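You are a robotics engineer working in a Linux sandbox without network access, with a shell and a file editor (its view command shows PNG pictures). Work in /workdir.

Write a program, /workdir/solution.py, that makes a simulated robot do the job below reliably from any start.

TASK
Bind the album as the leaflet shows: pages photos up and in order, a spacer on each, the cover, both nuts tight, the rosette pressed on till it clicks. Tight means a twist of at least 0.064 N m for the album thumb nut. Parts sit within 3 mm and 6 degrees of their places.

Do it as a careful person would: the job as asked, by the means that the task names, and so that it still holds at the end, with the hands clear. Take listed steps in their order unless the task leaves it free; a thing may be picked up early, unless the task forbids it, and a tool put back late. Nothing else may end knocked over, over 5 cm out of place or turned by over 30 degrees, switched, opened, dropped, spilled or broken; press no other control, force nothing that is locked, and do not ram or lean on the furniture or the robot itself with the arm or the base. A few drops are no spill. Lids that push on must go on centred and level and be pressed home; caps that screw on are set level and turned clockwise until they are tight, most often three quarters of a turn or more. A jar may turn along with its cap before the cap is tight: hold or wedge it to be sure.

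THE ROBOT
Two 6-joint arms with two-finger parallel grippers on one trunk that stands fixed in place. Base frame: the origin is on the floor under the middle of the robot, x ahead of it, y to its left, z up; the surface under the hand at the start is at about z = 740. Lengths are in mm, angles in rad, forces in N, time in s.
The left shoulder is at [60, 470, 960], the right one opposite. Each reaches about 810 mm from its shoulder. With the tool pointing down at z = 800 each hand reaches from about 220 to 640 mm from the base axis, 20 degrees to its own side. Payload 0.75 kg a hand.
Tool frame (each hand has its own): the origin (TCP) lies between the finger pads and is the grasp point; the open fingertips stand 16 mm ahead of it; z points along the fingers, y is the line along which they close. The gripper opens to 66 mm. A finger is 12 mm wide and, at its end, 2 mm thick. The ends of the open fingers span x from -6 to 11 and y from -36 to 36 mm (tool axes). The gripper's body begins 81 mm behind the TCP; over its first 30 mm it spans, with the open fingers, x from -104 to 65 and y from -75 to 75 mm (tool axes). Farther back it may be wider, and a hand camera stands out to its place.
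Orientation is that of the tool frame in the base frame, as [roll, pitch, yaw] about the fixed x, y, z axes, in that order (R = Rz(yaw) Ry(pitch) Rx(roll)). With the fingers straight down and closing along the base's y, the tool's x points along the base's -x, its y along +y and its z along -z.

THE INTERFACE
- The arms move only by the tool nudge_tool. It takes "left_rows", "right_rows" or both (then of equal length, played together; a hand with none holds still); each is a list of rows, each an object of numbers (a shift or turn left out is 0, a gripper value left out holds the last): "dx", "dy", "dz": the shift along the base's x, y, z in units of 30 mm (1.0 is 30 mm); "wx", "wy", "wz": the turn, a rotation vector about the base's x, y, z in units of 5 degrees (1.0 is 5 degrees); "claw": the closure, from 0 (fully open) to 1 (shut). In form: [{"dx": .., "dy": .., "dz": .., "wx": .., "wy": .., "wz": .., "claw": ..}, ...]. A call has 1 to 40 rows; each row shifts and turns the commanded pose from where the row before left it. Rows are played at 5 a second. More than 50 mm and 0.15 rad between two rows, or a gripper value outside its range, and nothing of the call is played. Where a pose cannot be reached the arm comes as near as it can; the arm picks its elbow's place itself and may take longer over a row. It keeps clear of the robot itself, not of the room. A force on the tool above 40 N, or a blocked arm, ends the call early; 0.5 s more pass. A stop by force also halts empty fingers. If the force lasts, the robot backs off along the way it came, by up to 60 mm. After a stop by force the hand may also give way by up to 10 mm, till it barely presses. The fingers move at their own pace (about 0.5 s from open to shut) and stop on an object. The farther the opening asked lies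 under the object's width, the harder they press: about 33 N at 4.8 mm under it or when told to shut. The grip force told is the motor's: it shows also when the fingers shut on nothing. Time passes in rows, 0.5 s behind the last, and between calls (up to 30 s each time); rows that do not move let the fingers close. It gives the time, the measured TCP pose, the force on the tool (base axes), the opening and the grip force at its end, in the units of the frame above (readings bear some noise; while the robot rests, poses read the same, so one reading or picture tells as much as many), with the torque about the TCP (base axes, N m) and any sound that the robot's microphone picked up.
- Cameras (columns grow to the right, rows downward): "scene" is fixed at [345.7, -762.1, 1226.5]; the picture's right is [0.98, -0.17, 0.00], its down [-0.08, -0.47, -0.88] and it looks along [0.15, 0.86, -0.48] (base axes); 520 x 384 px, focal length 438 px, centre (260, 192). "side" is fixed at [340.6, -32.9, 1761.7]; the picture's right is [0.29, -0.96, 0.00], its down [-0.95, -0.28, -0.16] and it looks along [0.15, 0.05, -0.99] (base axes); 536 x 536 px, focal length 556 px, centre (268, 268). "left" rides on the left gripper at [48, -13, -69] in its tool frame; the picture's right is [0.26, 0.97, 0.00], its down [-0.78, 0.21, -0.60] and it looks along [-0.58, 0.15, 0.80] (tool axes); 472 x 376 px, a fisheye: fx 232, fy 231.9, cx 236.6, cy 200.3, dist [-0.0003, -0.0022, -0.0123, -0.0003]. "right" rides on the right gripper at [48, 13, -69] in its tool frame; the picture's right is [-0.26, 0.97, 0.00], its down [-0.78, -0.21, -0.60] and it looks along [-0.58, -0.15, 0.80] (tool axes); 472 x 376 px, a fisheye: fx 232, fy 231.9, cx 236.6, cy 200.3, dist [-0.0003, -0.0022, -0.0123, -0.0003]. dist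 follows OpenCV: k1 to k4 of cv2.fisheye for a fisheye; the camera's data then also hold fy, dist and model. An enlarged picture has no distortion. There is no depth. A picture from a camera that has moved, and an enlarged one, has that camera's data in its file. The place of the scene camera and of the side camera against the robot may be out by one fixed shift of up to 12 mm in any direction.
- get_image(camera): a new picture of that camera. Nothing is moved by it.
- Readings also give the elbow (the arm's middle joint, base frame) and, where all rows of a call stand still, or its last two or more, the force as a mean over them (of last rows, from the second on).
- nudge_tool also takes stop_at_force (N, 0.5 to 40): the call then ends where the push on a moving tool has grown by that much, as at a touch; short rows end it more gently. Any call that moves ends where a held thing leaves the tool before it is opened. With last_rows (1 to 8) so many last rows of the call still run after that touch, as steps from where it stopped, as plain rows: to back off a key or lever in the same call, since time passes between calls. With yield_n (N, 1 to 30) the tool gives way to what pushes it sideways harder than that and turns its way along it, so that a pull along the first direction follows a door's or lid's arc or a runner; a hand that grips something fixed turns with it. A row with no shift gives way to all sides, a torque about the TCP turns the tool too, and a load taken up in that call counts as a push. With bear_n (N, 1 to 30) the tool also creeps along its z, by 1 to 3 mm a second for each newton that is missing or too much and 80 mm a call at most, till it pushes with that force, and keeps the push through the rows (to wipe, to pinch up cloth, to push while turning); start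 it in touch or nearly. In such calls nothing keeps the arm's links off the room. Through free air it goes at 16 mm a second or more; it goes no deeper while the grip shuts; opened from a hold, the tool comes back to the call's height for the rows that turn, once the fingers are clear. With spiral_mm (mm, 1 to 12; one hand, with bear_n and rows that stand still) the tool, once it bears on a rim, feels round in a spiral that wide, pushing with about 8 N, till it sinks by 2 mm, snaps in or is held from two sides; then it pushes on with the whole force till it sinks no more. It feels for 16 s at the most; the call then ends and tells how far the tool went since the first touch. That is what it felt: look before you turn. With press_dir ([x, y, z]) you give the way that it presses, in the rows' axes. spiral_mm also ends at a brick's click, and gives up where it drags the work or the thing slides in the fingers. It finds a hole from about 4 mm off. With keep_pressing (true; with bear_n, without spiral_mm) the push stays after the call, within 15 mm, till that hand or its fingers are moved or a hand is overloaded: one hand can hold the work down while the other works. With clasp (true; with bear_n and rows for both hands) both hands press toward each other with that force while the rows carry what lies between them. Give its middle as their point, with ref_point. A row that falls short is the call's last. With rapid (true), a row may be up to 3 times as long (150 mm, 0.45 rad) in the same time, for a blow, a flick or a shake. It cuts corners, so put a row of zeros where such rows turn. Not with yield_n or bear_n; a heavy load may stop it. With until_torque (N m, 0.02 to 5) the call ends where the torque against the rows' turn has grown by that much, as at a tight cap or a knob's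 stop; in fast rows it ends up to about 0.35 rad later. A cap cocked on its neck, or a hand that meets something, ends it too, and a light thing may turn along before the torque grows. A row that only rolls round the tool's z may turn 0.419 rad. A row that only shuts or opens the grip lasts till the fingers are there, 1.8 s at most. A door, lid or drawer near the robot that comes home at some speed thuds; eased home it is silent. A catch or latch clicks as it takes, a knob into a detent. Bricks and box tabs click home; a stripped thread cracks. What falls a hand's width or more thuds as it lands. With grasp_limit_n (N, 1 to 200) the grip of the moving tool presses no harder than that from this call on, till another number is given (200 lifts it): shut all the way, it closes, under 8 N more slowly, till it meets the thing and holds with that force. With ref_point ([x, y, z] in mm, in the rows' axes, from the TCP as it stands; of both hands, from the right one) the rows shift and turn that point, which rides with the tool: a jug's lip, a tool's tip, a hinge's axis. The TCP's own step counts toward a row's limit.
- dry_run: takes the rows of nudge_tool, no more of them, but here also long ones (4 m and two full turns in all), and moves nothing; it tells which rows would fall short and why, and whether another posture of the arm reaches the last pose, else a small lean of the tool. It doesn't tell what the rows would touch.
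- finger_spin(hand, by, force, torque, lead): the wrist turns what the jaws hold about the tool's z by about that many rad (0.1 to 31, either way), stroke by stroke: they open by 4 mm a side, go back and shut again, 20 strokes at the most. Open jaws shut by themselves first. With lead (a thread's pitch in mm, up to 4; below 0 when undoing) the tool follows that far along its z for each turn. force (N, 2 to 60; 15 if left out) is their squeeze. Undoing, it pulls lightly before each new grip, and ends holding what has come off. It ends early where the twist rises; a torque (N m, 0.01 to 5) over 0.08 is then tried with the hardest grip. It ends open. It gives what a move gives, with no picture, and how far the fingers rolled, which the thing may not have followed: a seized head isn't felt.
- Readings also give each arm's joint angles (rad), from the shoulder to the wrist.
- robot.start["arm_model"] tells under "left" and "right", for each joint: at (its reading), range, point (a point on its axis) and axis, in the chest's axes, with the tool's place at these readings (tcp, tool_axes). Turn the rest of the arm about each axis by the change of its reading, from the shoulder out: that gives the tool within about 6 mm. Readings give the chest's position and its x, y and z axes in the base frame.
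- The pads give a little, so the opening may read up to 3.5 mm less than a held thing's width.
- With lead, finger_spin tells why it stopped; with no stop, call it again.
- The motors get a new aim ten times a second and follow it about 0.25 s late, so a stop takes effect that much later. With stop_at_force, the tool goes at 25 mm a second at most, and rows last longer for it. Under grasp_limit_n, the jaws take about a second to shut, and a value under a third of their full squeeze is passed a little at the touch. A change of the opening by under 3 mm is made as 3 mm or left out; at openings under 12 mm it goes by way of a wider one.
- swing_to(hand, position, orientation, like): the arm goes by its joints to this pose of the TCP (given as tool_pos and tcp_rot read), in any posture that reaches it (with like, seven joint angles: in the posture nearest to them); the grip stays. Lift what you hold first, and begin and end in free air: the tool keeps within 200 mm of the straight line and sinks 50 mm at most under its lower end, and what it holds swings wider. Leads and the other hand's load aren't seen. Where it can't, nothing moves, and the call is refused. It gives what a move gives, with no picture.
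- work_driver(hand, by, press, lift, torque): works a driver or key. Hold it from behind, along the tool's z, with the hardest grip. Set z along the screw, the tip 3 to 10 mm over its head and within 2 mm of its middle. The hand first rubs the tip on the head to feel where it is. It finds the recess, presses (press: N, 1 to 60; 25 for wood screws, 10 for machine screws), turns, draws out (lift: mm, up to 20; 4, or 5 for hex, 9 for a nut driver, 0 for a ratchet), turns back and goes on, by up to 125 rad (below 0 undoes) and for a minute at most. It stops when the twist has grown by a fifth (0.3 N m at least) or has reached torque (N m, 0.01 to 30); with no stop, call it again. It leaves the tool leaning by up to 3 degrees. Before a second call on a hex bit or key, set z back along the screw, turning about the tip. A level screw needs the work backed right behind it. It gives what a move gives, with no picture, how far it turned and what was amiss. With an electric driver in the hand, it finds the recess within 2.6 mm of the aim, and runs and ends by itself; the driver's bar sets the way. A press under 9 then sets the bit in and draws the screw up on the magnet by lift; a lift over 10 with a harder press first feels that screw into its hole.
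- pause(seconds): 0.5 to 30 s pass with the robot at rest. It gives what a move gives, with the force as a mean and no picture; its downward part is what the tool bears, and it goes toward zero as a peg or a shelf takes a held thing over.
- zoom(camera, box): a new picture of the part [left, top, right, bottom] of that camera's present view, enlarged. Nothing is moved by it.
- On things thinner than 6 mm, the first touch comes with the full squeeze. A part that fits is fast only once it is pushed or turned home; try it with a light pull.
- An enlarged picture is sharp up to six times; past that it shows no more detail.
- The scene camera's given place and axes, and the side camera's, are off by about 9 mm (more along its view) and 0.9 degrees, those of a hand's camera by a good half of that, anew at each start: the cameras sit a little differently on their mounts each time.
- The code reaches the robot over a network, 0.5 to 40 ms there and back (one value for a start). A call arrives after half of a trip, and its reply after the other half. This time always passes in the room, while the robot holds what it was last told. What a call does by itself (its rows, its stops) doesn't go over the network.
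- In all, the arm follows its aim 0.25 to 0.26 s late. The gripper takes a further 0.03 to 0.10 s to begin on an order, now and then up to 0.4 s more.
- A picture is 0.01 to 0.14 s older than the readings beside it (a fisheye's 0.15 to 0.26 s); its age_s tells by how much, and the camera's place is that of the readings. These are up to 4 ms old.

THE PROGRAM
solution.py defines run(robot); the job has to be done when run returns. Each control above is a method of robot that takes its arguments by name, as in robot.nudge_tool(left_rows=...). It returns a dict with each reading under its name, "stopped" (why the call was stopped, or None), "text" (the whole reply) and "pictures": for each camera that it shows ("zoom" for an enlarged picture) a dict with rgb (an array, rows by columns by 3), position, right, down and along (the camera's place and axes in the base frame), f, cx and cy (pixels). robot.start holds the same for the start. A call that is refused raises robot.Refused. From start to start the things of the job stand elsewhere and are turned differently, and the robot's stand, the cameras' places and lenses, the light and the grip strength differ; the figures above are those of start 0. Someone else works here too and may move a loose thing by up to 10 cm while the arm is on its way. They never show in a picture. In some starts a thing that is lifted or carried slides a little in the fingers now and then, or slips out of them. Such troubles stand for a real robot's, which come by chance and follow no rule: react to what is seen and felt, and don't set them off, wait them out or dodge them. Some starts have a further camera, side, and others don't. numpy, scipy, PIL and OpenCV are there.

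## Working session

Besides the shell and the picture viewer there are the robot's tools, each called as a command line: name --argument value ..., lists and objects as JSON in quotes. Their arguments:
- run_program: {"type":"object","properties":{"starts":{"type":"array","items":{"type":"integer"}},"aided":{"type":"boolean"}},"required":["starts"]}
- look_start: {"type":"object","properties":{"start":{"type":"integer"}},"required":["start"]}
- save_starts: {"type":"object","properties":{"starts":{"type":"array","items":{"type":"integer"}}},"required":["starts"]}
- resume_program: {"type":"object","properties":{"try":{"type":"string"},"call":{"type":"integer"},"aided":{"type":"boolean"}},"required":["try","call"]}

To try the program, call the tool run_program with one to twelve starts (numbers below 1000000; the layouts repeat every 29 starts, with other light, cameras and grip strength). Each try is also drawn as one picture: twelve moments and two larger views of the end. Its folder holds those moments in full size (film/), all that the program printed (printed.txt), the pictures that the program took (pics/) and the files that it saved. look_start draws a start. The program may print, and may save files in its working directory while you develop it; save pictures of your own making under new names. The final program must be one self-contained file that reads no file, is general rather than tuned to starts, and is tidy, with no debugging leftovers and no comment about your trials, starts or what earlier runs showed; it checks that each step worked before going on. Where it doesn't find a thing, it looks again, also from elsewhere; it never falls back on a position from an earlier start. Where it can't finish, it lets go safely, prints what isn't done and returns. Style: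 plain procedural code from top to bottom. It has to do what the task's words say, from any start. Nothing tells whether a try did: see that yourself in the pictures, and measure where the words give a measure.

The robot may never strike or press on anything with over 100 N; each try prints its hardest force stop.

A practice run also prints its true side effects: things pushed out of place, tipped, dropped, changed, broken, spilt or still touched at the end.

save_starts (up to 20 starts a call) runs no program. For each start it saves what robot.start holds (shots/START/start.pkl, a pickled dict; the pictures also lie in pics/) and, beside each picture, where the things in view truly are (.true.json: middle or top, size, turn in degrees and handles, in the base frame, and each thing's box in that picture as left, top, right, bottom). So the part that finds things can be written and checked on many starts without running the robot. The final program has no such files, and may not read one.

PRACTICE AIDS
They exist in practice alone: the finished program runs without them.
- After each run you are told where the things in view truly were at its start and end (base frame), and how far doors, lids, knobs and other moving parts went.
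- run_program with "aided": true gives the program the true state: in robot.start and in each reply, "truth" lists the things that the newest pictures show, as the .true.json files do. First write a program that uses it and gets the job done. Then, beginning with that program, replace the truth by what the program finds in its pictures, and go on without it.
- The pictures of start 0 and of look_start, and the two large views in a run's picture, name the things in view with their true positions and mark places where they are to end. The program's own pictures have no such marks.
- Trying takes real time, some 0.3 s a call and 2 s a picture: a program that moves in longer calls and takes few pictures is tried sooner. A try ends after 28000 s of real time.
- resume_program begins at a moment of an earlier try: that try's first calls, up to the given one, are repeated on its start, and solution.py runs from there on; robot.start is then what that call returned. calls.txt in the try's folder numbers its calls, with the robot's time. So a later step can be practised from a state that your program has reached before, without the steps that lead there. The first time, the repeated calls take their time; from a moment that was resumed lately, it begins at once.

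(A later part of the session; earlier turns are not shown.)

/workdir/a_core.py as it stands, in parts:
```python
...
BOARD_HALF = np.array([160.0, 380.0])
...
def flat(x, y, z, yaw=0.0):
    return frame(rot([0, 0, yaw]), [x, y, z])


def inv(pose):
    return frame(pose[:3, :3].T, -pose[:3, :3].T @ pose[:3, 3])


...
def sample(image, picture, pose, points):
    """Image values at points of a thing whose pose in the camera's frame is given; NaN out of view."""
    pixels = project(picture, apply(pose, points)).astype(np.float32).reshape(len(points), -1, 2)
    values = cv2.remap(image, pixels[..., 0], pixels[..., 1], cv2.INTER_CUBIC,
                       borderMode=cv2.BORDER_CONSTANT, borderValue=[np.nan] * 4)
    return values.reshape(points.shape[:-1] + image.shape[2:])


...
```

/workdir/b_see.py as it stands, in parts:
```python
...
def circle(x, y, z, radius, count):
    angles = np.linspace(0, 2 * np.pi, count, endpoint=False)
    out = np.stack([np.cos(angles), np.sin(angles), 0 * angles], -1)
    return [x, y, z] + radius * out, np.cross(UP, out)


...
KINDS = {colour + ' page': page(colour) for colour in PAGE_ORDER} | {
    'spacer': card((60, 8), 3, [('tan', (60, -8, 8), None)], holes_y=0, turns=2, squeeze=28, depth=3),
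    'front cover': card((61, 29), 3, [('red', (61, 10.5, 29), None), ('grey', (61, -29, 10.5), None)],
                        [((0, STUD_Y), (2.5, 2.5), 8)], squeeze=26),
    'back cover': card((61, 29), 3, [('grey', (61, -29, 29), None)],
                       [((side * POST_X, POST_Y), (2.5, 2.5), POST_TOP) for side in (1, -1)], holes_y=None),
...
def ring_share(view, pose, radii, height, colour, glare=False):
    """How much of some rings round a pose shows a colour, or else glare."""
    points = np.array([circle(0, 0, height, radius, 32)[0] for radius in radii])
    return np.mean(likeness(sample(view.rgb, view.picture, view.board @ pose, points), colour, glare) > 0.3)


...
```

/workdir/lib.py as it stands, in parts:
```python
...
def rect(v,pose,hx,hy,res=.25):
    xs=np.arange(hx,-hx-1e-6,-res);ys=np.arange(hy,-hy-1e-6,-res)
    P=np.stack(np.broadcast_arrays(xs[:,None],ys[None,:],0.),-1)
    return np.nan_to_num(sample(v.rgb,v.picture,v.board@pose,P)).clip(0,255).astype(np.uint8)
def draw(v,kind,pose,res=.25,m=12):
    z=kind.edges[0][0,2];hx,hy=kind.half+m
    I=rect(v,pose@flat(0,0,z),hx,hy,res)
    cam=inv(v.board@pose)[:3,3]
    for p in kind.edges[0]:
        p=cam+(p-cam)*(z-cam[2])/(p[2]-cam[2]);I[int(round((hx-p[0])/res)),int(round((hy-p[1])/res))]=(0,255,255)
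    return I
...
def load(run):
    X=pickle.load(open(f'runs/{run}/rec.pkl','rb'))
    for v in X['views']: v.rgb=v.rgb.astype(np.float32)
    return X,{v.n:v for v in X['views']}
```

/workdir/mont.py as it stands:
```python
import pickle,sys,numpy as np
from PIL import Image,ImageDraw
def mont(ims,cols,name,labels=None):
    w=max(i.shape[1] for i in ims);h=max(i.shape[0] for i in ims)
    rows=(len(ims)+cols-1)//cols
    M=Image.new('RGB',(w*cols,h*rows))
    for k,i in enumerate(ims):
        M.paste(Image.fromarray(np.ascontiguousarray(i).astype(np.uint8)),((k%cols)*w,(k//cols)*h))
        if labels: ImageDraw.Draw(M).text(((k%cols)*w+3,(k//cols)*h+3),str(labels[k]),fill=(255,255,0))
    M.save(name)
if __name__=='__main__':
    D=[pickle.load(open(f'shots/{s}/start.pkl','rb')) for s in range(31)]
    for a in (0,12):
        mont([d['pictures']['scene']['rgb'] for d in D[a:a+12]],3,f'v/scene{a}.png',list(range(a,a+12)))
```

```bash
cd /workdir && cat dbg.py e7.py e6.py lib.py p1.py t42.py t92.py
```

```text
DROPS, NEAR = globals().get('DROPS', {}), globals().get('NEAR', 0.8)
import sys, pickle, time, traceback, copy, os
np.set_printoptions(suppress=True, linewidth=200, precision=2)
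K = np.array([1, 1, 1, 1000, 1000, 1000])
REC, VIEWS, STATES, T0 = [], [], {}, time.time()


class Proxy:
    def __init__(s, robot):
        s.r = robot; s.start = robot.start; s.Refused = robot.Refused; s.n = 0

    def __getattr__(s, k):
        f = getattr(s.r, k)
        def g(**kw):
            r = f(**kw); s.n += 1
            REC.append((k, kw, r))
            t = r.get('text', '')
            extra = [l for l in t.split('\n') if l and not l.startswith(('left_', 'right_', 'chest', 'clock', 'left joints', 'right joints', 'truth'))]
            extra = [l for l in extra if not l.startswith('stops so far')]
            if extra and k not in ('get_image', 'zoom'):
                print('   [call %d %s] %s' % (s.n, k, ' | '.join(extra)[:300]))
            return r
        return g


def checkpoint(tag):
    d = {k: v for k, v in vars(world).items() if k not in ('robot', 'view')}
    STATES[world.robot.n] = pickle.dumps(d)
    print('CHECKPOINT', tag, 'call', world.robot.n, 'real', round(time.time() - T0))


def _wrap(name):
    f = globals()[name]
    def g(*a, **kw):
        r = f(*a, **kw); checkpoint(name + ' ' + getattr(a[0], 'name', '') if a else name); return r
    globals()[name] = g


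for _n in ('prepare', 'stack_up', 'screw_on', 'press_on'):
    if _n in globals(): _wrap(_n)
_locate, _refine = locate, refine
def locate(arm, picture):
    v = _locate(arm, picture); v.n = world.robot.n; v.arm = arm.name; v.fits = []; VIEWS.append(v); return v
def refine(view, kind, pose, *a, **kw):
    r = _refine(view, kind, pose, *a, **kw)
    if hasattr(view, 'fits'): view.fits.append((([n for n in KINDS if KINDS[n] is kind] + ['fallen'])[0], pose, a, r[:3]))
    return r


_follow, RNG, DROPPED = follow, np.random.default_rng(), {}
def follow(arm, postures, free=True, **kw):
    f1, f2 = sys._getframe(1).f_code.co_name, sys._getframe(2).f_code.co_name
    if DROPS and arm.held is not None and len(postures) > 10 and f1 == 'travel' and f2 != 'lay_flat' and DROPPED.get(id(world.in_hand), 0) < 1 and RNG.random() < DROPS.get(world.in_hand.name.split()[-1], 0) * (1 if f2 != 'put_down' else 0.2):
        DROPPED[id(world.in_hand)] = 1
        end = tip_pose(arm, postures[-1])[:2, 3]
        far = np.array([np.linalg.norm(tip_pose(arm, q)[:2, 3] - end) for q in postures])
        at = RNG.uniform(-10, 75) if RNG.random() < NEAR else RNG.uniform(0, far[0])
        cut = max(int(np.argmax(far <= max(at, 0.5))), 4)
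        last = postures[cut]
        if far[cut] < at < far[cut - 1]: last = last + (postures[cut - 1] - last) * (at - far[cut]) / (far[cut - 1] - far[cut])
        _follow(arm, postures[:cut] + [last], free=False)
        print('  INJECTED DROP', world.in_hand.name, 'stack', world.stack, (inv(world.album) @ tip_pose(arm) @ arm.held)[:3, 3].round())
        grip(arm, min(arm.opening + 12, 66)); note(world.robot.pause(seconds=0.5)); r = grip(arm, 0, 20); arm.sure = False
        return r
    return _follow(arm, postures, free=free, **kw)


def truth_of(name):
    T = next((r['truth'] for _, _, r in REC[::-1] if r.get('truth')), [])
    c = -base_pose(world.arms['left'])[:3, 3]
    for t in T:
        if 'board' in t['name']: c = np.array(t['centre'])
    T = [t for t in T if all(w in t['name'] for w in name.split())]
    if name == 'spacer': T = [t for t in T if t['tilt'] > 1 or abs(t['centre'][1] - c[1]) < 140 and np.linalg.norm((np.array(t['centre']) - c)[:2] - (-55, 20)) > 2.5]
    return ' '.join('T %s y%d t%d |' % ((np.array(t['centre']) - c).round().astype(int), t['yaw'] + 90, t['tilt']) for t in T)


_run = run
def run(robot):
    t0 = time.time()
    p = Proxy(robot)
    try:
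        if 'RESUME' in globals():
            vars(world).update(pickle.loads(pickle.load(open('/workdir/runs/%s/states.pkl' % RESUME[0], 'rb'))[RESUME[3] if len(RESUME) > 3 else RESUME[1]]))
            world.robot = p; p.n = RESUME[1]
            for t in world.things: t.kind = KINDS[t.name]
            if len(RESUME) > 3:
                note(robot.start)
                for a in world.arms.values(): a.sure = False; a.aim = a.q - hang(a, a.q)[0]
            globals()[RESUME[2]]()
        else:
            _run(p)
    except Exception:
        print(traceback.format_exc()[-900:])
    print('calls', p.n, 'real', round(time.time() - t0), time.strftime('%H:%M', time.gmtime(t0)), time.strftime('%H:%M'), '\n' + '.' * 1500)
    for v in VIEWS: v.rgb = v.rgb.astype(np.float16)
    pickle.dump(dict(start=robot.start, rec=REC, views=VIEWS), open('rec.pkl', 'wb'))
    pickle.dump(STATES, open('states.pkl', 'wb'))


def nut_truth(r):
    t = [t for t in r.get('truth', []) if ('nut' in t['name'] or 'rosette' in t['name']) and t['centre'][2] > 770]
    c = [t for t in r.get('truth', []) if 'back cover' in t['name']]
    return ' '.join('%s %d %d |' % (np.array(t['centre'], int), t['yaw'], t['tilt']) for t in t + c)


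def assemble():
    for thing, side in zip(world.things[12:], (1, -1, 0)):
        post, stud = post_place(side), world.album @ flat(0, STUD_Y, 31)
        cost = (lambda arm, hold: 2 * stroke_yaws(arm, post, hold.lean)[0]) if side else (lambda arm, hold: best_turn(arm, thing.kind, stud, hold)[0])
        arm = fetch(thing, cost)
        travel(arm, raised(tip_pose(arm), 25))
        print('FETCHED', thing.name, arm.name, measure_hold(arm, thing), truth_of(thing.name))
        put_back(arm, thing)


DROPS = {'page': 0.15, 'spacer': 0.2, 'cover': 0.3, 'nut': 0.4, 'rosette': 0.5}
NEAR = 0.65
import pickle,time,sys
exec(open('/workdir/a_core.py').read()+open('/workdir/b_see.py').read()+open('/workdir/c_plan.py').read())
from mont import mont
np.set_printoptions(suppress=True,linewidth=200,precision=2)
K=np.array([1,1,1,1000,1000,1000])
def rect(v,pose,hx,hy,res=.25):
    xs=np.arange(hx,-hx-1e-6,-res);ys=np.arange(hy,-hy-1e-6,-res)
    P=np.stack(np.broadcast_arrays(xs[:,None],ys[None,:],0.),-1)
    return np.nan_to_num(sample(v.rgb,v.picture,v.board@pose,P)).clip(0,255).astype(np.uint8)
def draw(v,kind,pose,res=.25,m=12):
    z=kind.edges[0][0,2];hx,hy=kind.half+m
    I=rect(v,pose@flat(0,0,z),hx,hy,res)
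    cam=inv(v.board@pose)[:3,3]
    for p in kind.edges[0]:
        p=cam+(p-cam)*(z-cam[2])/(p[2]-cam[2]);I[int(round((hx-p[0])/res)),int(round((hy-p[1])/res))]=(0,255,255)
    return I
def old(run):
    X=pickle.load(open(f'runs/{run}/rec.pkl','rb'))['extra'];g={}
    for e in X:
        v=e[2]
        if not hasattr(v,'locked'): continue
        raw=v.picture['rgb'].astype(np.float32)
        g.setdefault(e[1],np.nansum(v.rgb,(0,1))/raw.sum((0,1)))
        v.rgb=without_fingers(SimpleNamespace(opening=v.opening,mount=inv(v.tip)@inv(v.board)),v.picture,raw*g[e[1]])
    return [e for e in X if hasattr(e[2],'locked')]
def load(run):
    X=pickle.load(open(f'runs/{run}/rec.pkl','rb'))
    for v in X['views']: v.rgb=v.rgb.astype(np.float32)
    return X,{v.n:v for v in X['views']}
import re
def sub(f, old, new):
    s=open(f).read()
    assert s.count(old)==1,(f,s.count(old),old[:60])
    open(f,'w').write(s.replace(old,new))
def swap(f,name,new):
    s=open(f).read()
    m=re.search(r'^def %s\(.*?(?=^\n\n(?:def |# ---|@|[A-Z_]+ ?[,=])|\Z)'%name,s,re.S|re.M)
    assert m,name
    open(f,'w').write(s[:m.start()]+new.lstrip('\n')+s[m.end():])
from lib import *
run=sys.argv[1]
X,V=load(run)
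ims=[cv2.resize(V[int(n)].picture['rgb'],None,fx=1.5,fy=1.5,interpolation=cv2.INTER_CUBIC) for n in sys.argv[2:]]
mont(ims,min(3,len(ims)),'v/a.png',sys.argv[2:])
import pickle,sys,numpy as np
for run in sys.argv[1:]:
    rec=pickle.load(open('runs/%s/rec.pkl'%run,'rb'))['rec']
    S=sorted(pickle.load(open('runs/%s/states.pkl'%run,'rb')))
    last=None;out=[]
    for i,(k,kw,r) in enumerate(rec):
        for t in r.get('truth',[]):
            if 'board' in t['name']:
                c=np.array(t['centre'][:2]+[t['yaw']])
                if last is None or abs(c-last).max()>=3: out.append('%d:%s'%(i+1,c.astype(int).tolist()));last=c
    print(run,S[-5:],' '.join(out))
```

```bash
cd /workdir && grep -n "sight\|LOOK FOR\|found nut\|fallen\|Stopped" runs/038_start15/printed.txt | head -50; cat > t97.py <<'EOF'
from lib import *
ims=[];labs=[]
for run in sys.argv[1:]:
    X,V=load(run)
    for n,v in V.items():
        for name,g,a,r in v.fits:
            if name=='nut' and a==(3,0.04):
                pose,q=r[0]
                ob=(abs(pose[:2,3])<BOARD_HALF-25).all()
                i=ring_share(v,pose,(2,4,6),11.5,'brass',True);o=ring_share(v,pose,(13,15),11.5,'brass',ob)
                print(run,n,round(q,2),pose[:3,3].round(),ob,round(i,2),round(o,2),v.tip[2,3].round())
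                if i-o<0.85 and len(ims)<12:
                    ims.append(draw(v,KINDS['nut'],pose,.2));labs.append('%s %d %.2f %.2f'%(run[-2:],n,i,o))
mont(ims,4,'v/a.png',labs)
EOF
python3 t97.py $(ls runs | grep ^038)
```

```text
20:  found nut False 1.0 [-125.3 -406.3    1.4] [-123.1 -415.    -6. ] [0. 1.] T [-122 -417    0] y157 t0 | T [  20 -358    6] y247 t0 |
21:  found nut False 1.0 [  18.3 -357.3    1.6] [  19.7 -358.8    0. ] [0. 1.] T [-122 -417    0] y157 t0 | T [  20 -358    6] y247 t0 |
23:  sight back cover 0.99 0.99 [-0.4 -0.5 -0.   6.2 -2.6 -7.7]
26:  sight nut 1.0 1.0 [ 1.2 -2.5 -0.2 -1.1 -0.   0. ]
29:  LOOK FOR nut [-119. -415.   25.]
30:  found nut False 1.0 [-121.6 -416.1    1.1] [-121.1 -415.8   -6. ] [0. 0.] T [-122 -415    1] y158 t0 | T [  19 -358    7] y247 t0 |
32:  sight nut 1.0 1.0 [ 0.4 -0.   0.7 -2.9 11.5  0. ]
36:  sight nut 0 1.0 [-1.   1.2 -0.2  2.9 -2.7 -0. ]
37:  fallen? 230.5625 [4.2 4.4] 0.04 [-0.95  0.31] [-0.9  2.2]
38:  LOOK FOR nut [-123.  -72.   26.]
39:  fallen? 231.9375 [4.1 4.5] 0.0 [-0.96 -0.28] [0.2 1.1]
40:  fallen? 233.0 [4.1 4.5] 0.01 [0.96 0.27] [0.2 1. ]
41:  fallen? 232.375 [4.1 4.5] 0.0 [-0.96 -0.29] [0.3 0.9]
42:  fallen? 167.75 [2.7 5. ] 0.07 [ 1.   -0.07] [2.5 7.1]
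43:  found nut True 1.0 [-91.7 137.4   4. ] [-91.  142.2   0. ] [-0.  4.] T [-126  -72    6] y196 t0 | T [  20 -358    6] y247 t0 |
46:  sight nut 0 0.69 [ 6.  -0.8  0.5 -3.6 -4.   0. ]
47:  fallen? 32.9375 [1.5 1.7] nan [0. 0.] [ 1.2 15. ]
48:  LOOK FOR nut [-93. 140.  30.]
49:  fallen? 246.9375 [3.1 6.5] 0.05 [ 1.   -0.07] [ 1.3 -0.2]
50:  fallen? 225.875 [2.9 6.4] 0.06 [1.   0.05] [-1.5  4.4]
51:  found nut True 1.0 [-89.6 219.1  28.7] [-86.7 235.    0. ] [-0.  4.] T [-126  -72    6] y196 t0 | T [  20 -358    6] y247 t0 |
54:  sight nut 0 0.69 [ 1.6 -3.  -0.   3.5 -2.7  0. ]
55:  fallen? 138.625 [1.8 6.7] 0.01 [1.   0.02] [-2.8  3.8]
56:  LOOK FOR nut [-86. 231.  29.]
57:  fallen? 208.5625 [2.7 6.4] 0.03 [ 1.   -0.02] [-1.3  4.5]
58:  fallen? 209.625 [2.7 6.4] 0.03 [ 1.   -0.01] [1.1 5.4]
59:  fallen? 210.1875 [2.7 6.4] 0.04 [ 1.   -0.01] [-0.7 -1.6]
60:  found nut True 0.94 [-62.5 320.2  18.7] [-58.2 331.3   0. ] [0. 1.] T [-126  -72    6] y196 t0 | T [  20 -358    6] y247 t0 |
63:  sight nut 0 0.75 [ 2.3 -6.5  2.2 -1.1 -1.6  0. ]
64:  LOOK FOR nut [-55. 331.  30.]
65:  fallen? 257.8125 [3.1 6.8] 0.11 [1.   0.03] [ 0.2 -0.8]
66:  fallen? 209.25 [2.9 6. ] 0.07 [1.   0.06] [-1.3 -1. ]
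67:  found nut True 1.0 [ 20.3 184.1  34. ] [ 38.9 146.1   0. ] [-0.  7.] T [-126  -72    6] y196 t0 | T [  20 -358    6] y247 t0 |
70:  sight nut 0 0.74 [ 2.  -2.  -1.   0.8 -0.2 -0. ]
71:  fallen? 165.75 [2.1 6.5] 0.13 [1. 0.] [-2.   2.9]
74:  sight nut 0 0.58 [ 0.9 -6.9  0.2  2.2  3.6  0. ]
75:  LOOK FOR nut [ 36. 148.  28.]
76:  fallen? 227.875 [2.8 6.6] 0.05 [ 1.   -0.03] [-3.9  1.4]
77:  found nut True 0.95 [-65.9 149.   29.8] [-86.9 146.6   0. ] [-0.  5.] T [-126  -72    6] y196 t0 | T [  20 -358    6] y247 t0 |
80:  sight nut 0 0.75 [ 1.8 -4.4  0.7 -3.   5.2  0. ]
81:  fallen? 66.0 [1.9 2.8] 0.0 [ 1.   -0.06] [-2.5  8.2]
82:  LOOK FOR nut [-87. 143.  38.]
83:  fallen? 227.1875 [2.9 6.5] 0.07 [1.   0.05] [-1.6  4. ]
84:  found nut True 1.0 [-88.  225.   19.1] [-86.7 235.2   0. ] [-0.  1.] T [-126  -72    6] y196 t0 | T [  20 -358    6] y247 t0 |
87:  sight nut 0 0.78 [ 1.5 -1.2  1.1  3.2  1.   0. ]
88:  fallen? 146.5 [1.8 6.6] 0.0 [-1.   -0.07] [-2.7  3.1]
89:  LOOK FOR nut [-86. 231.  40.]
90:  fallen? 211.3125 [2.7 6.5] 0.05 [ 1.   -0.01] [-1.4  4.3]
91:  found nut True 0.86 [-64.5 308.3  30.6] [-57.5 325.2   0. ] [-0.  3.] T [-126  -72    6] y196 t0 | T [  20 -358    6] y247 t0 |
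94:  sight nut 0 0.67 [ 1.6 -3.1  0.2  0.1  3.1  0. ]
038_start10 46 1.0 [  18. -247.    1.] True 0.12 0.0 28.0
038_start10 56 1.0 [  18. -247.    1.] True 0.17 0.0 39.0
038_start10 66 0.98 [  19. -248.    5.] True 0.99 0.0 62.0
038_start10 81 1.0 [  28. -246.    1.] True 0.3 0.0 29.0
038_start10 88 1.0 [  28. -245.    1.] True 0.3 0.0 38.0
038_start10 98 1.0 [  29. -246.    6.] True 0.95 0.0 64.0
038_start10 113 1.0 [  39. -244.    1.] True 0.25 0.0 29.0
038_start10 123 1.0 [  39. -245.    1.] True 0.23 0.0 39.0
038_start10 133 0.95 [  39. -245.    7.] True 0.94 0.0 67.0
038_start10 148 1.0 [  49. -243.    1.] True 0.3 0.0 29.0
038_start10 155 1.0 [  49. -243.    1.] True 0.35 0.0 39.0
038_start10 162 1.0 [  49. -243.    1.] True 1.0 0.0 65.0
038_start10 177 1.0 [  61. -243.    1.] True 0.99 0.0 28.0
038_start10 190 1.0 [-125.  -74.    0.] True 0.91 0.0 28.0
038_start10 206 1.0 [  40. -399.   -0.] False 1.0 0.0 23.0
038_start14 49 1.0 [   0. -424.   -1.] False 1.0 0.0 23.0
038_start14 62 1.0 [-122.  -73.    0.] True 1.0 0.0 29.0
038_start14 78 1.0 [-172. -329.   -5.] False 1.0 0.0 27.0
038_start14 91 1.0 [-64. -73.   0.] True 1.0 0.0 29.0
038_start15 46 1.0 [-122. -417.   -6.] False 1.0 0.0 24.0
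038_start15 60 1.0 [-121. -416.   -5.] False 1.0 0.0 34.0
038_start15 73 1.0 [-126.  -72.   -0.] True 0.35 0.0 26.0
038_start15 80 0.69 [-85. 141.   0.] True 0.21 0.06 30.0
038_start15 87 0.69 [-85. 232.  -0.] True 0.24 0.08 29.0
038_start15 94 0.75 [-56. 325.   2.] True 0.0 0.02 30.0
038_start15 101 0.74 [ 41. 144.  -1.] True 0.34 0.06 29.0
038_start15 104 0.58 [ 38. 142.   0.] True 0.0 0.02 28.0
038_start15 111 0.75 [-85. 142.   1.] True 0.17 0.06 38.0
038_start15 118 0.78 [-85. 234.   1.] True 0.24 0.08 40.0
038_start15 125 0.67 [-56. 322.   0.] True 0.25 0.08 39.0
038_start15 132 0.73 [ 41. 154.  -0.] True 0.23 0.08 40.0
038_start15 139 0.59 [ 37. 245.  -2.] True 0.42 0.06 29.0
038_start15 149 0.74 [ 38. 234.  -2.] True 0.52 0.06 41.0
038_start15 156 0.78 [-57. 325.   8.] True 0.35 0.05 49.0
038_start15 166 0.69 [ 37. 244.  -0.] True 0.4 0.06 50.0
038_start17 44 0.95 [-148. -103.   -1.] False 1.0 0.0 28.0
038_start17 58 1.0 [-219.  -37.  -11.] False 1.0 0.0 30.0
038_start17 67 1.0 [-218.  -38.  -13.] False 1.0 0.0 36.0
038_start17 78 1.0 [-220.  -37.  -11.] False 1.0 0.0 61.0
038_start17 95 0.88 [-207.  -39.   -6.] False 1.0 0.0 3.0
038_start18 53 1.0 [-153.  -14.   -3.] False 1.0 0.0 30.0
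038_start18 69 0.95 [ -94. -410.   -4.] False 1.0 0.0 22.0
038_start18 82 0.54 [-120.  -67.    1.] True 0.0 0.0 27.0
038_start18 89 1.0 [-28. -90.  -1.] True 1.0 0.0 29.0
038_start20 44 1.0 [-158.  -56.   -3.] False 1.0 0.0 30.0
038_start20 60 1.0 [-117. -396.   -3.] False 1.0 0.0 27.0
038_start20 63 0.98 [-117. -396.   -5.] False 1.0 0.0 23.0
038_start21 49 0.95 [-121. -423.   -2.] False 1.0 0.0 24.0
038_start21 62 1.0 [-126.  -72.    0.] True 1.0 0.0 27.0
038_start21 78 0.9 [ -56. -431.   -1.] False 1.0 0.0 23.0
038_start21 81 0.98 [ -55. -432.   -1.] False 1.0 0.0 23.0
038_start21 94 1.0 [-96. -74.   0.] True 1.0 0.0 31.0
038_start22 47 1.0 [-145.  -33.    1.] False 1.0 0.0 30.0
038_start22 63 1.0 [-198. -404.   -4.] False 1.0 0.0 25.0
038_start22 76 1.0 [-65. -50.   0.] True 1.0 0.0 31.0
038_start24 46 1.0 [ -42. -426.   -2.] False 1.0 0.0 24.0
038_start24 59 0.98 [-125.  -73.   -3.] True 1.0 0.0 27.0
038_start24 75 1.0 [   7. -426.   -3.] False 1.0 0.0 23.0
038_start24 88 1.0 [-93. -75.  -0.] True 1.0 0.0 30.0
038_start25 53 1.0 [ -85. -107.   -1.] True 1.0 0.0 28.0
038_start25 69 1.0 [-175. -257.   -9.] False 1.0 0.0 23.0
038_start25 82 1.0 [-125.  -73.   -1.] True 1.0 0.0 29.0
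038_start28 55 1.0 [  27. -399.   -2.] False 1.0 0.0 21.0
038_start28 68 0.83 [-128.  -94.   -3.] True 0.0 0.0 28.0
038_start28 75 1.0 [ -46. -100.    1.] True 1.0 0.0 30.0
038_start28 91 1.0 [ -80. -435.   -6.] False 1.0 0.0 24.0
038_start28 104 1.0 [-124.  -96.   -3.] True 1.0 0.0 29.0
038_start3 103 1.0 [  38. -347.    1.] True 1.0 0.0 28.0
038_start3 116 1.0 [-125.  -71.    0.] True 1.0 0.0 30.0
038_start3 131 0.81 [-85. 234.   1.] True 0.25 0.08 30.0
038_start3 134 0.83 [-85. 245.  -2.] True 0.24 0.08 28.0
038_start3 141 0.68 [ 37. 242.   1.] True 0.4 0.05 26.0
038_start3 148 0.7 [ 41. 245.  -1.] True 0.17 0.05 41.0
038_start3 158 0.86 [ 38. 234.  -6.] True 0.62 0.06 53.0
038_start3 162 0.81 [ 36. 245.  -1.] True 0.44 0.05 64.0
038_start3 178 0.74 [-56. 322.   1.] True 0.26 0.09 30.0
038_start3 185 0.77 [-56. 325.   2.] True 0.18 0.06 40.0
038_start3 268 0.79 [-85. 232.  -0.] True 0.28 0.08 42.0
038_start3 351 0.89 [-85. 234.   1.] True 0.24 0.06 49.0
038_start3 354 0.91 [-85. 244.  -1.] True 0.09 0.12 48.0
038_start3 364 0.81 [-56. 335.  -1.] True 0.18 0.14 52.0
038_start3 458 0.92 [-227. -425.   -8.] False 1.0 0.0 22.0
```

View /workdir/v/a.png

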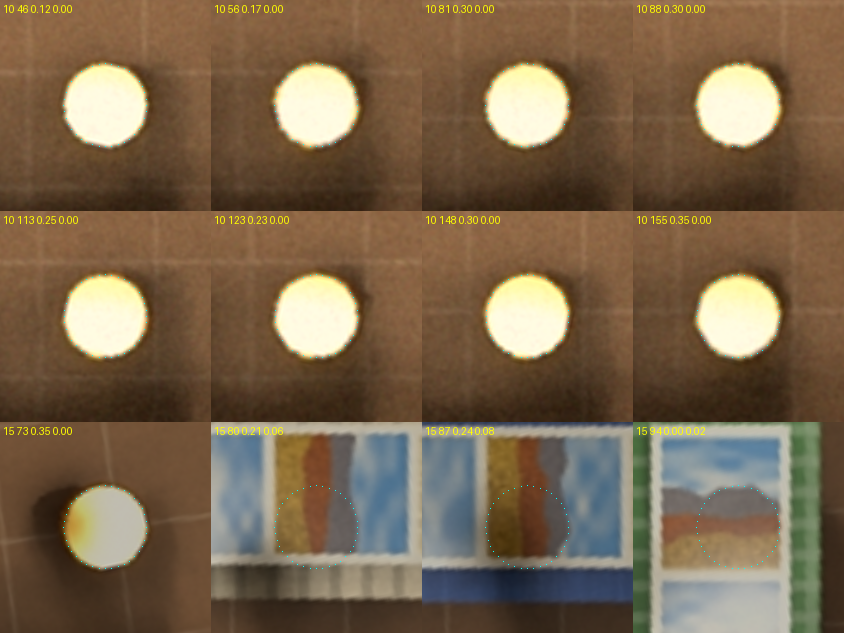

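```bash
cd /workdir && cat > t98.py <<'EOF'
from lib import *
for run in sys.argv[1:]:
    X,V=load(run)
    seen=set()
    for n,v in V.items():
        raw=v.picture['rgb'].astype(np.float32)
        ok=np.isfinite(v.rgb[...,0])&(raw.min(2)>30)
        g=np.median(v.rgb[ok]/raw[ok],0)
        if v.arm not in seen:
            seen.add(v.arm);print(run,v.arm,'gain',g,'max',np.percentile(raw.reshape(-1,3),99.9,axis=0),'table',np.percentile(v.rgb[ok],85,axis=0))
        for name,gs,a,r in v.fits:
            if name=='nut' and a==(3,0.04) and r[0][1]>0.95:
                pose,q=r[0]
                pts=np.array([circle(0,0,11.5,rr,32)[0] for rr in (2,4,6)])
                s=sample(raw,v.picture,v.board@pose,pts).reshape(-1,3)
                if np.median(s[:,2])>0.7*np.median(s[:,1]): print('    ',n,v.arm,np.median(s,0),np.median(s,0)*g)
EOF
python3 t98.py $(ls runs | grep ^038); cat t93.py | head -40; ls ds | head -30
```

```text
038_start10 right gain [1.05 0.99 0.89] max [234. 230. 226.] table [221.62 202.5  175.12]
038_start10 left gain [0.85 0.78 0.69] max [255. 255. 255.] table [210.38 192.62 167.25]
     46 right [254.69 254.83 254.43] [266.27 251.79 226.16]
     56 right [254.85 254.74 251.99] [266.44 251.71 223.99]
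     81 right [254.71 254.88 248.04] [266.29 251.85 220.48]
     88 right [254.48 254.5  251.67] [266.05 251.48 223.7 ]
     113 right [254.48 254.53 251.14] [266.05 251.51 223.23]
     123 right [254.7  254.58 253.19] [266.28 251.55 225.06]
     148 right [254.82 254.79 250.48] [266.4  251.76 222.65]
     155 right [254.89 254.94 239.68] [266.48 251.91 213.05]
     162 right [253.99 251.91 178.71] [265.53 248.91 158.85]
     177 right [248.42 251.42 225.54] [259.71 248.42 200.48]
     190 left [244.15 252.75 230.89] [207.98 197.9  159.63]
038_start14 right gain [1.05 1.04 1.04] max [229. 217. 199.] table [223.75 206.5  185.62]
038_start14 left gain [1.17 1.19 1.19] max [213. 201. 182.] table [225.25 207.5  183.5 ]
     62 left [199.2  193.05 150.89] [233.75 228.88 179.77]
     78 right [238.49 233.81 230.16] [249.33 242.58 238.68]
     91 left [190.03 184.87 176.51] [222.99 219.16 210.29]
038_start15 right gain [0.78 0.78 0.75] max [255. 255. 255.] table [198.75 187.88 166.5 ]
038_start15 left gain [0.76 0.74 0.7 ] max [255. 255. 255.] table [192.88 186.75 165.25]
     73 left [255.   254.99 242.33] [192.92 188.97 169.63]
038_start17 right gain [0.97 0.94 0.88] max [254. 243. 230.] table [217.38 197.12 170.62]
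038_start17 left gain [0.86 0.85 0.76] max [255. 255. 255.] table [211.88 194.75 167.25]
     58 left [254.6  250.59 177.24] [220.15 212.23 134.13]
     67 left [254.99 254.38 181.39] [220.48 215.44 137.27]
     78 right [254.83 253.15 229.11] [246.26 238.76 200.47]
038_start18 right gain [0.86 0.86 0.81] max [255. 255. 255.] table [219.62 207.5  178.5 ]
038_start18 left gain [0.88 0.87 0.85] max [248. 244. 232.] table [207.   192.25 168.88]
     53 left [238.27 237.61 190.13] [210.77 207.59 161.32]
038_start20 right gain [0.74 0.74 0.71] max [255. 255. 255.] table [188.   184.5  162.38]
038_start20 left gain [0.88 0.86 0.79] max [251.53 247.   243.  ] table [207.   190.   164.88]
     44 left [231.24 230.52 203.75] [204.56 197.24 160.71]
038_start21 right gain [0.95 0.95 0.9 ] max [254. 240. 228.] table [217.62 200.38 174.38]
038_start21 left gain [0.86 0.84 0.78] max [251. 253. 250.] table [199.75 187.   165.62]
     62 left [241.07 243.57 177.2 ] [202.36 198.21 134.09]
     94 left [248.79 252.81 210.59] [208.84 205.72 159.37]
038_start22 right gain [0.95 0.93 0.92] max [255. 255. 235.] table [231.88 212.62 185.5 ]
038_start22 left gain [0.95 0.95 0.97] max [255. 254. 222.] table [216.75 195.62 171.88]
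     47 left [254.73 254.37 180.33] [242.09 242.68 174.11]
038_start24 right gain [0.86 0.84 0.81] max [255. 255. 245.] table [216.25 198.75 172.  ]
038_start24 left gain [0.97 0.97 0.92] max [255. 241. 234.] table [220.38 203.62 178.12]
     88 left [254.82 254.59 198.88] [246.25 245.72 182.58]
038_start25 right gain [0.97 0.98 0.98] max [241. 228. 204.] table [215.38 200.12 175.88]
038_start25 left gain [1.03 1.01 1.02] max [253. 242. 221.] table [223.88 202.5  178.12]
     69 right [237.42 236.66 211.36] [231.39 231.09 207.66]
038_start28 right gain [0.85 0.81 0.75] max [255. 255. 255.] table [213.88 197.75 172.5 ]
038_start28 left gain [0.86 0.81 0.75] max [254. 255. 252.] table [205.7  191.   168.75]
     75 left [244.71 254.12 248.44] [210.01 204.78 185.5 ]
038_start3 right gain [0.88 0.89 0.92] max [255. 252. 229.] table [212.25 194.5  170.75]
038_start3 left gain [0.82 0.81 0.79] max [255. 255. 249.] table [198.75 187.   167.25]
from lib import *
def ring_share(view, pose, radii, height, colour, glare=False):
    points = np.array([circle(0, 0, height, radius, 32)[0] for radius in radii])
    rgb = sample(view.rgb, view.picture, view.board @ pose, points)
    return (likeness(rgb, colour, np.bool_(glare)) > 0.3).sum() / (np.isfinite(rgb[..., 0]).sum() + 1)
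out=[]
for run in sys.argv[1:]:
    for v in pickle.load(open('ds/%s.pkl'%run,'rb')):
        if v.tip[2,3]<80 and v.n%3: continue
        v.rgb=v.rgb.astype(np.float32)
        eye=inv(v.board)[:3,3]
        for name in ('nut','rosette'):
            kind=KINDS[name]; R=kind.half[0]
            for h in (0,32):
                for score,pose in search(v,kind,flat(*eye[:2],h),330):
                    if score<0.33: continue
                    pose,q=refine(v,kind,[pose],3,.03)[0]
                    if q<0.8: continue
                    top=apply(pose,kind.thick*UP); ray=top-eye
                    D=[(np.linalg.norm(np.cross(p+[0,0,kind.thick-6]-eye,ray))/np.linalg.norm(ray),p[2],t) for n,p,t in v.truth if n==name]+[(99,-99,0)]
                    d,zt,tilt=min(D)
                    ob=(abs(pose[:2,3])<BOARD_HALF-12).all()
                    if name=='nut': f=[ring_share(v,pose,(2,4,6),11.5,'brass',True),ring_share(v,pose,(13,15),11.5,'brass',ob),ring_share(v,pose,(13,15),11.5,'brass',False)]
                    else: f=[ring_share(v,pose,(9,11,13),6,'red'),ring_share(v,pose,(19,21),6,'red'),ring_share(v,pose,(1,2.5),11.5,'red'),ring_share(v,pose,(1,2.5),11.5,'brass',True)]
                    out.append(dict(run=run,n=v.n,name=name,h=h,score=score,q=q,d=d,tilt=tilt,zt=zt,f=f,dist=np.linalg.norm(ray),ob=np.degrees(np.arccos(-ray[2]/np.linalg.norm(ray))),p=pose[:3,3],img=rect(v,pose@flat(0,0,kind.thick),26,26,.8)))
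    print(run,len(out),flush=True)
pickle.dump(out,open('ds/g_%s.pkl'%sys.argv[1],'wb'))
feat_start27.pkl
feat_start3.pkl
g_start27.pkl
g_start3.pkl
start0.pkl
start13.pkl
start23.pkl
start27.pkl
start3.pkl
start5.pkl
start6.pkl
start8.pkl
start9.pkl
```

```bash
cd /workdir && head -30 runs/038_start3/printed.txt | cut -c1-200; cat > t99.py <<'EOF'
from lib import *
run=sys.argv[1];P=flat(*map(float,sys.argv[2:5]))
X,V=load(run);ims=[];labs=[]
for n,v in V.items():
    if v.tip[2,3]>85 and n<int(sys.argv[5]):
        I=rect(v,P@flat(0,0,11.5),30,30,.3)
        if I.any():
            eye=inv(v.board)[:3,3];ray=P[:3,3]-eye
            ims.append(I);labs.append('%d %s d%d a%d'%(n,v.arm[0],np.linalg.norm(ray),np.degrees(np.arccos(-ray[2]/np.linalg.norm(ray)))))
mont(ims[:24],6,'v/a.png',labs[:24])
EOF
python3 t99.py 038_start3 -227 -425 -6 460
```

```text
mount right [-6.05  2.74  9.49 -0.   -0.01  0.01] 81 92 0.06702680354803958
board right 574 0.17633379486094705 [-550.92    5.95 -746.01    0.      0.     -0.04   -0.      0.     -0.      0.     -0.      0.      1.     -0.     14.5 ]
  locate right 422 0.84 0.17 [ 0.9  3.8 -0.8 -7.   2.9  2. ]
rim [1.77 3.31 5.89]
mount left [ 5.   -3.89 -7.09 -0.    0.01  0.01] 92 92 0.08063563589444636
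board left 650 0.23614419931426292 [-554.6    -7.67 -745.89    0.     -0.      0.02    0.     -0.01   -0.     -0.01    0.     -0.      1.      0.     14.48]
  locate left 393 0.82 0.17 [-1.3 -2.9 -3.3  8.  -7.3  0.5]
rim [1.47 4.05 8.1 ]
  locate left 219 0.81 0.2 [ 6.5  2.6  0.9 -7.3 -2.8 -2.3]
  found red page False 0.98 [ 70.8 245.8   9.1] [ 70.8 245.8   9.1] [-0.  1.] T [ 75 245   9] y0 t0 |
  found cream page False 1.0 [-81.7 157.2  11.1] [-81.7 157.2  11.1] [-0.  2.] T [-80 155   9] y0 t0 |
  found green page False 1.0 [-81.4 334.5   9.7] [-81.4 334.5   9.7] [0. 1.] T [-80 335   9] y0 t0 |
  found pink page False 1.0 [ 71.3 156.4  10.1] [ 71.3 156.4  10.1] [-0.  2.] T [ 75 155   9] y0 t0 |
  found blue page False 1.0 [-82.  245.9  11.1] [-82.  245.9  11.1] [-0.  1.] T [-80 245   9] y0 t0 |
  found back cover False 0.92 [-54.9   3.4   1.6] [-54.9   3.4   0. ] [-1.  1.] T [-55   0  19] y0 t0 |
  found spacer False 0.98 [ -80.3 -197.4    7.9] [ -80.3 -197.4    7.9] [0. 3.] 
  found spacer False 0.99 [ -78.8 -149.7    7.2] [ -78.8 -149.7    7.2] [-1.  2.] 
  found spacer False 0.98 [ -80.5 -245.3    7.8] [ -80.5 -245.3    7.8] [0. 3.] 
  found spacer False 0.98 [ -80.1 -294.6    6.7] [ -80.1 -294.6    6.7] [0. 3.] 
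  found spacer False 0.99 [ -80.3 -343.1    6.8] [ -80.3 -343.1    6.8] [0. 3.] 
  found front cover False 1.0 [  74.3 -154.9    6. ] [  74.3 -154.9    6. ] [-1.  1.] T [  75 -155   11] y0 t0 |
  found nut False 1.0 [  36.6 -347.5    0.6] [  37.3 -347.6    0. ] [0. 1.] T [  38 -347    6] y214 t0 | T [-228 -427    0] y-74 t0 |
  found rosette False 1.0 [ 131.8 -246.9    2. ] [ 134.5 -246.4    0. ] [-0.  1.] T [ 138 -246    6] y118 t0 |
  fallen? 217.75 [2.9 6.3] 0.05 [1. 0.] [-0.9  2.9]
  found nut True 1.0 [-98.6 231.8  32.5] [-86.8 235.    0. ] [-0.  3.] T [  38 -347    6] y214 t0 | T [-228 -427    0] y-74 t0 |
  sight back cover 0.99 0.99 [-0.  -3.4 -0.6  7.7 -1.9  9.1]
CHECKPOINT prepare call 98 real 176
  plan nut 9.7 right [31, 0, 0, -2.5] -15.0 (array([-125.,  -71.,    0.]), np.float64(0.0)) hind 0.0
  sight nut 1.0 1.0 [ 0.6  0.6  0.7  3.4 -7.3  0. ]
  pick nut [ 0.2 -0.4 -0.2  1.3 -2.5 -1.1] [ 0.1 -0.4 -0.2  1.  -2.7 -3.4] 17.1
```

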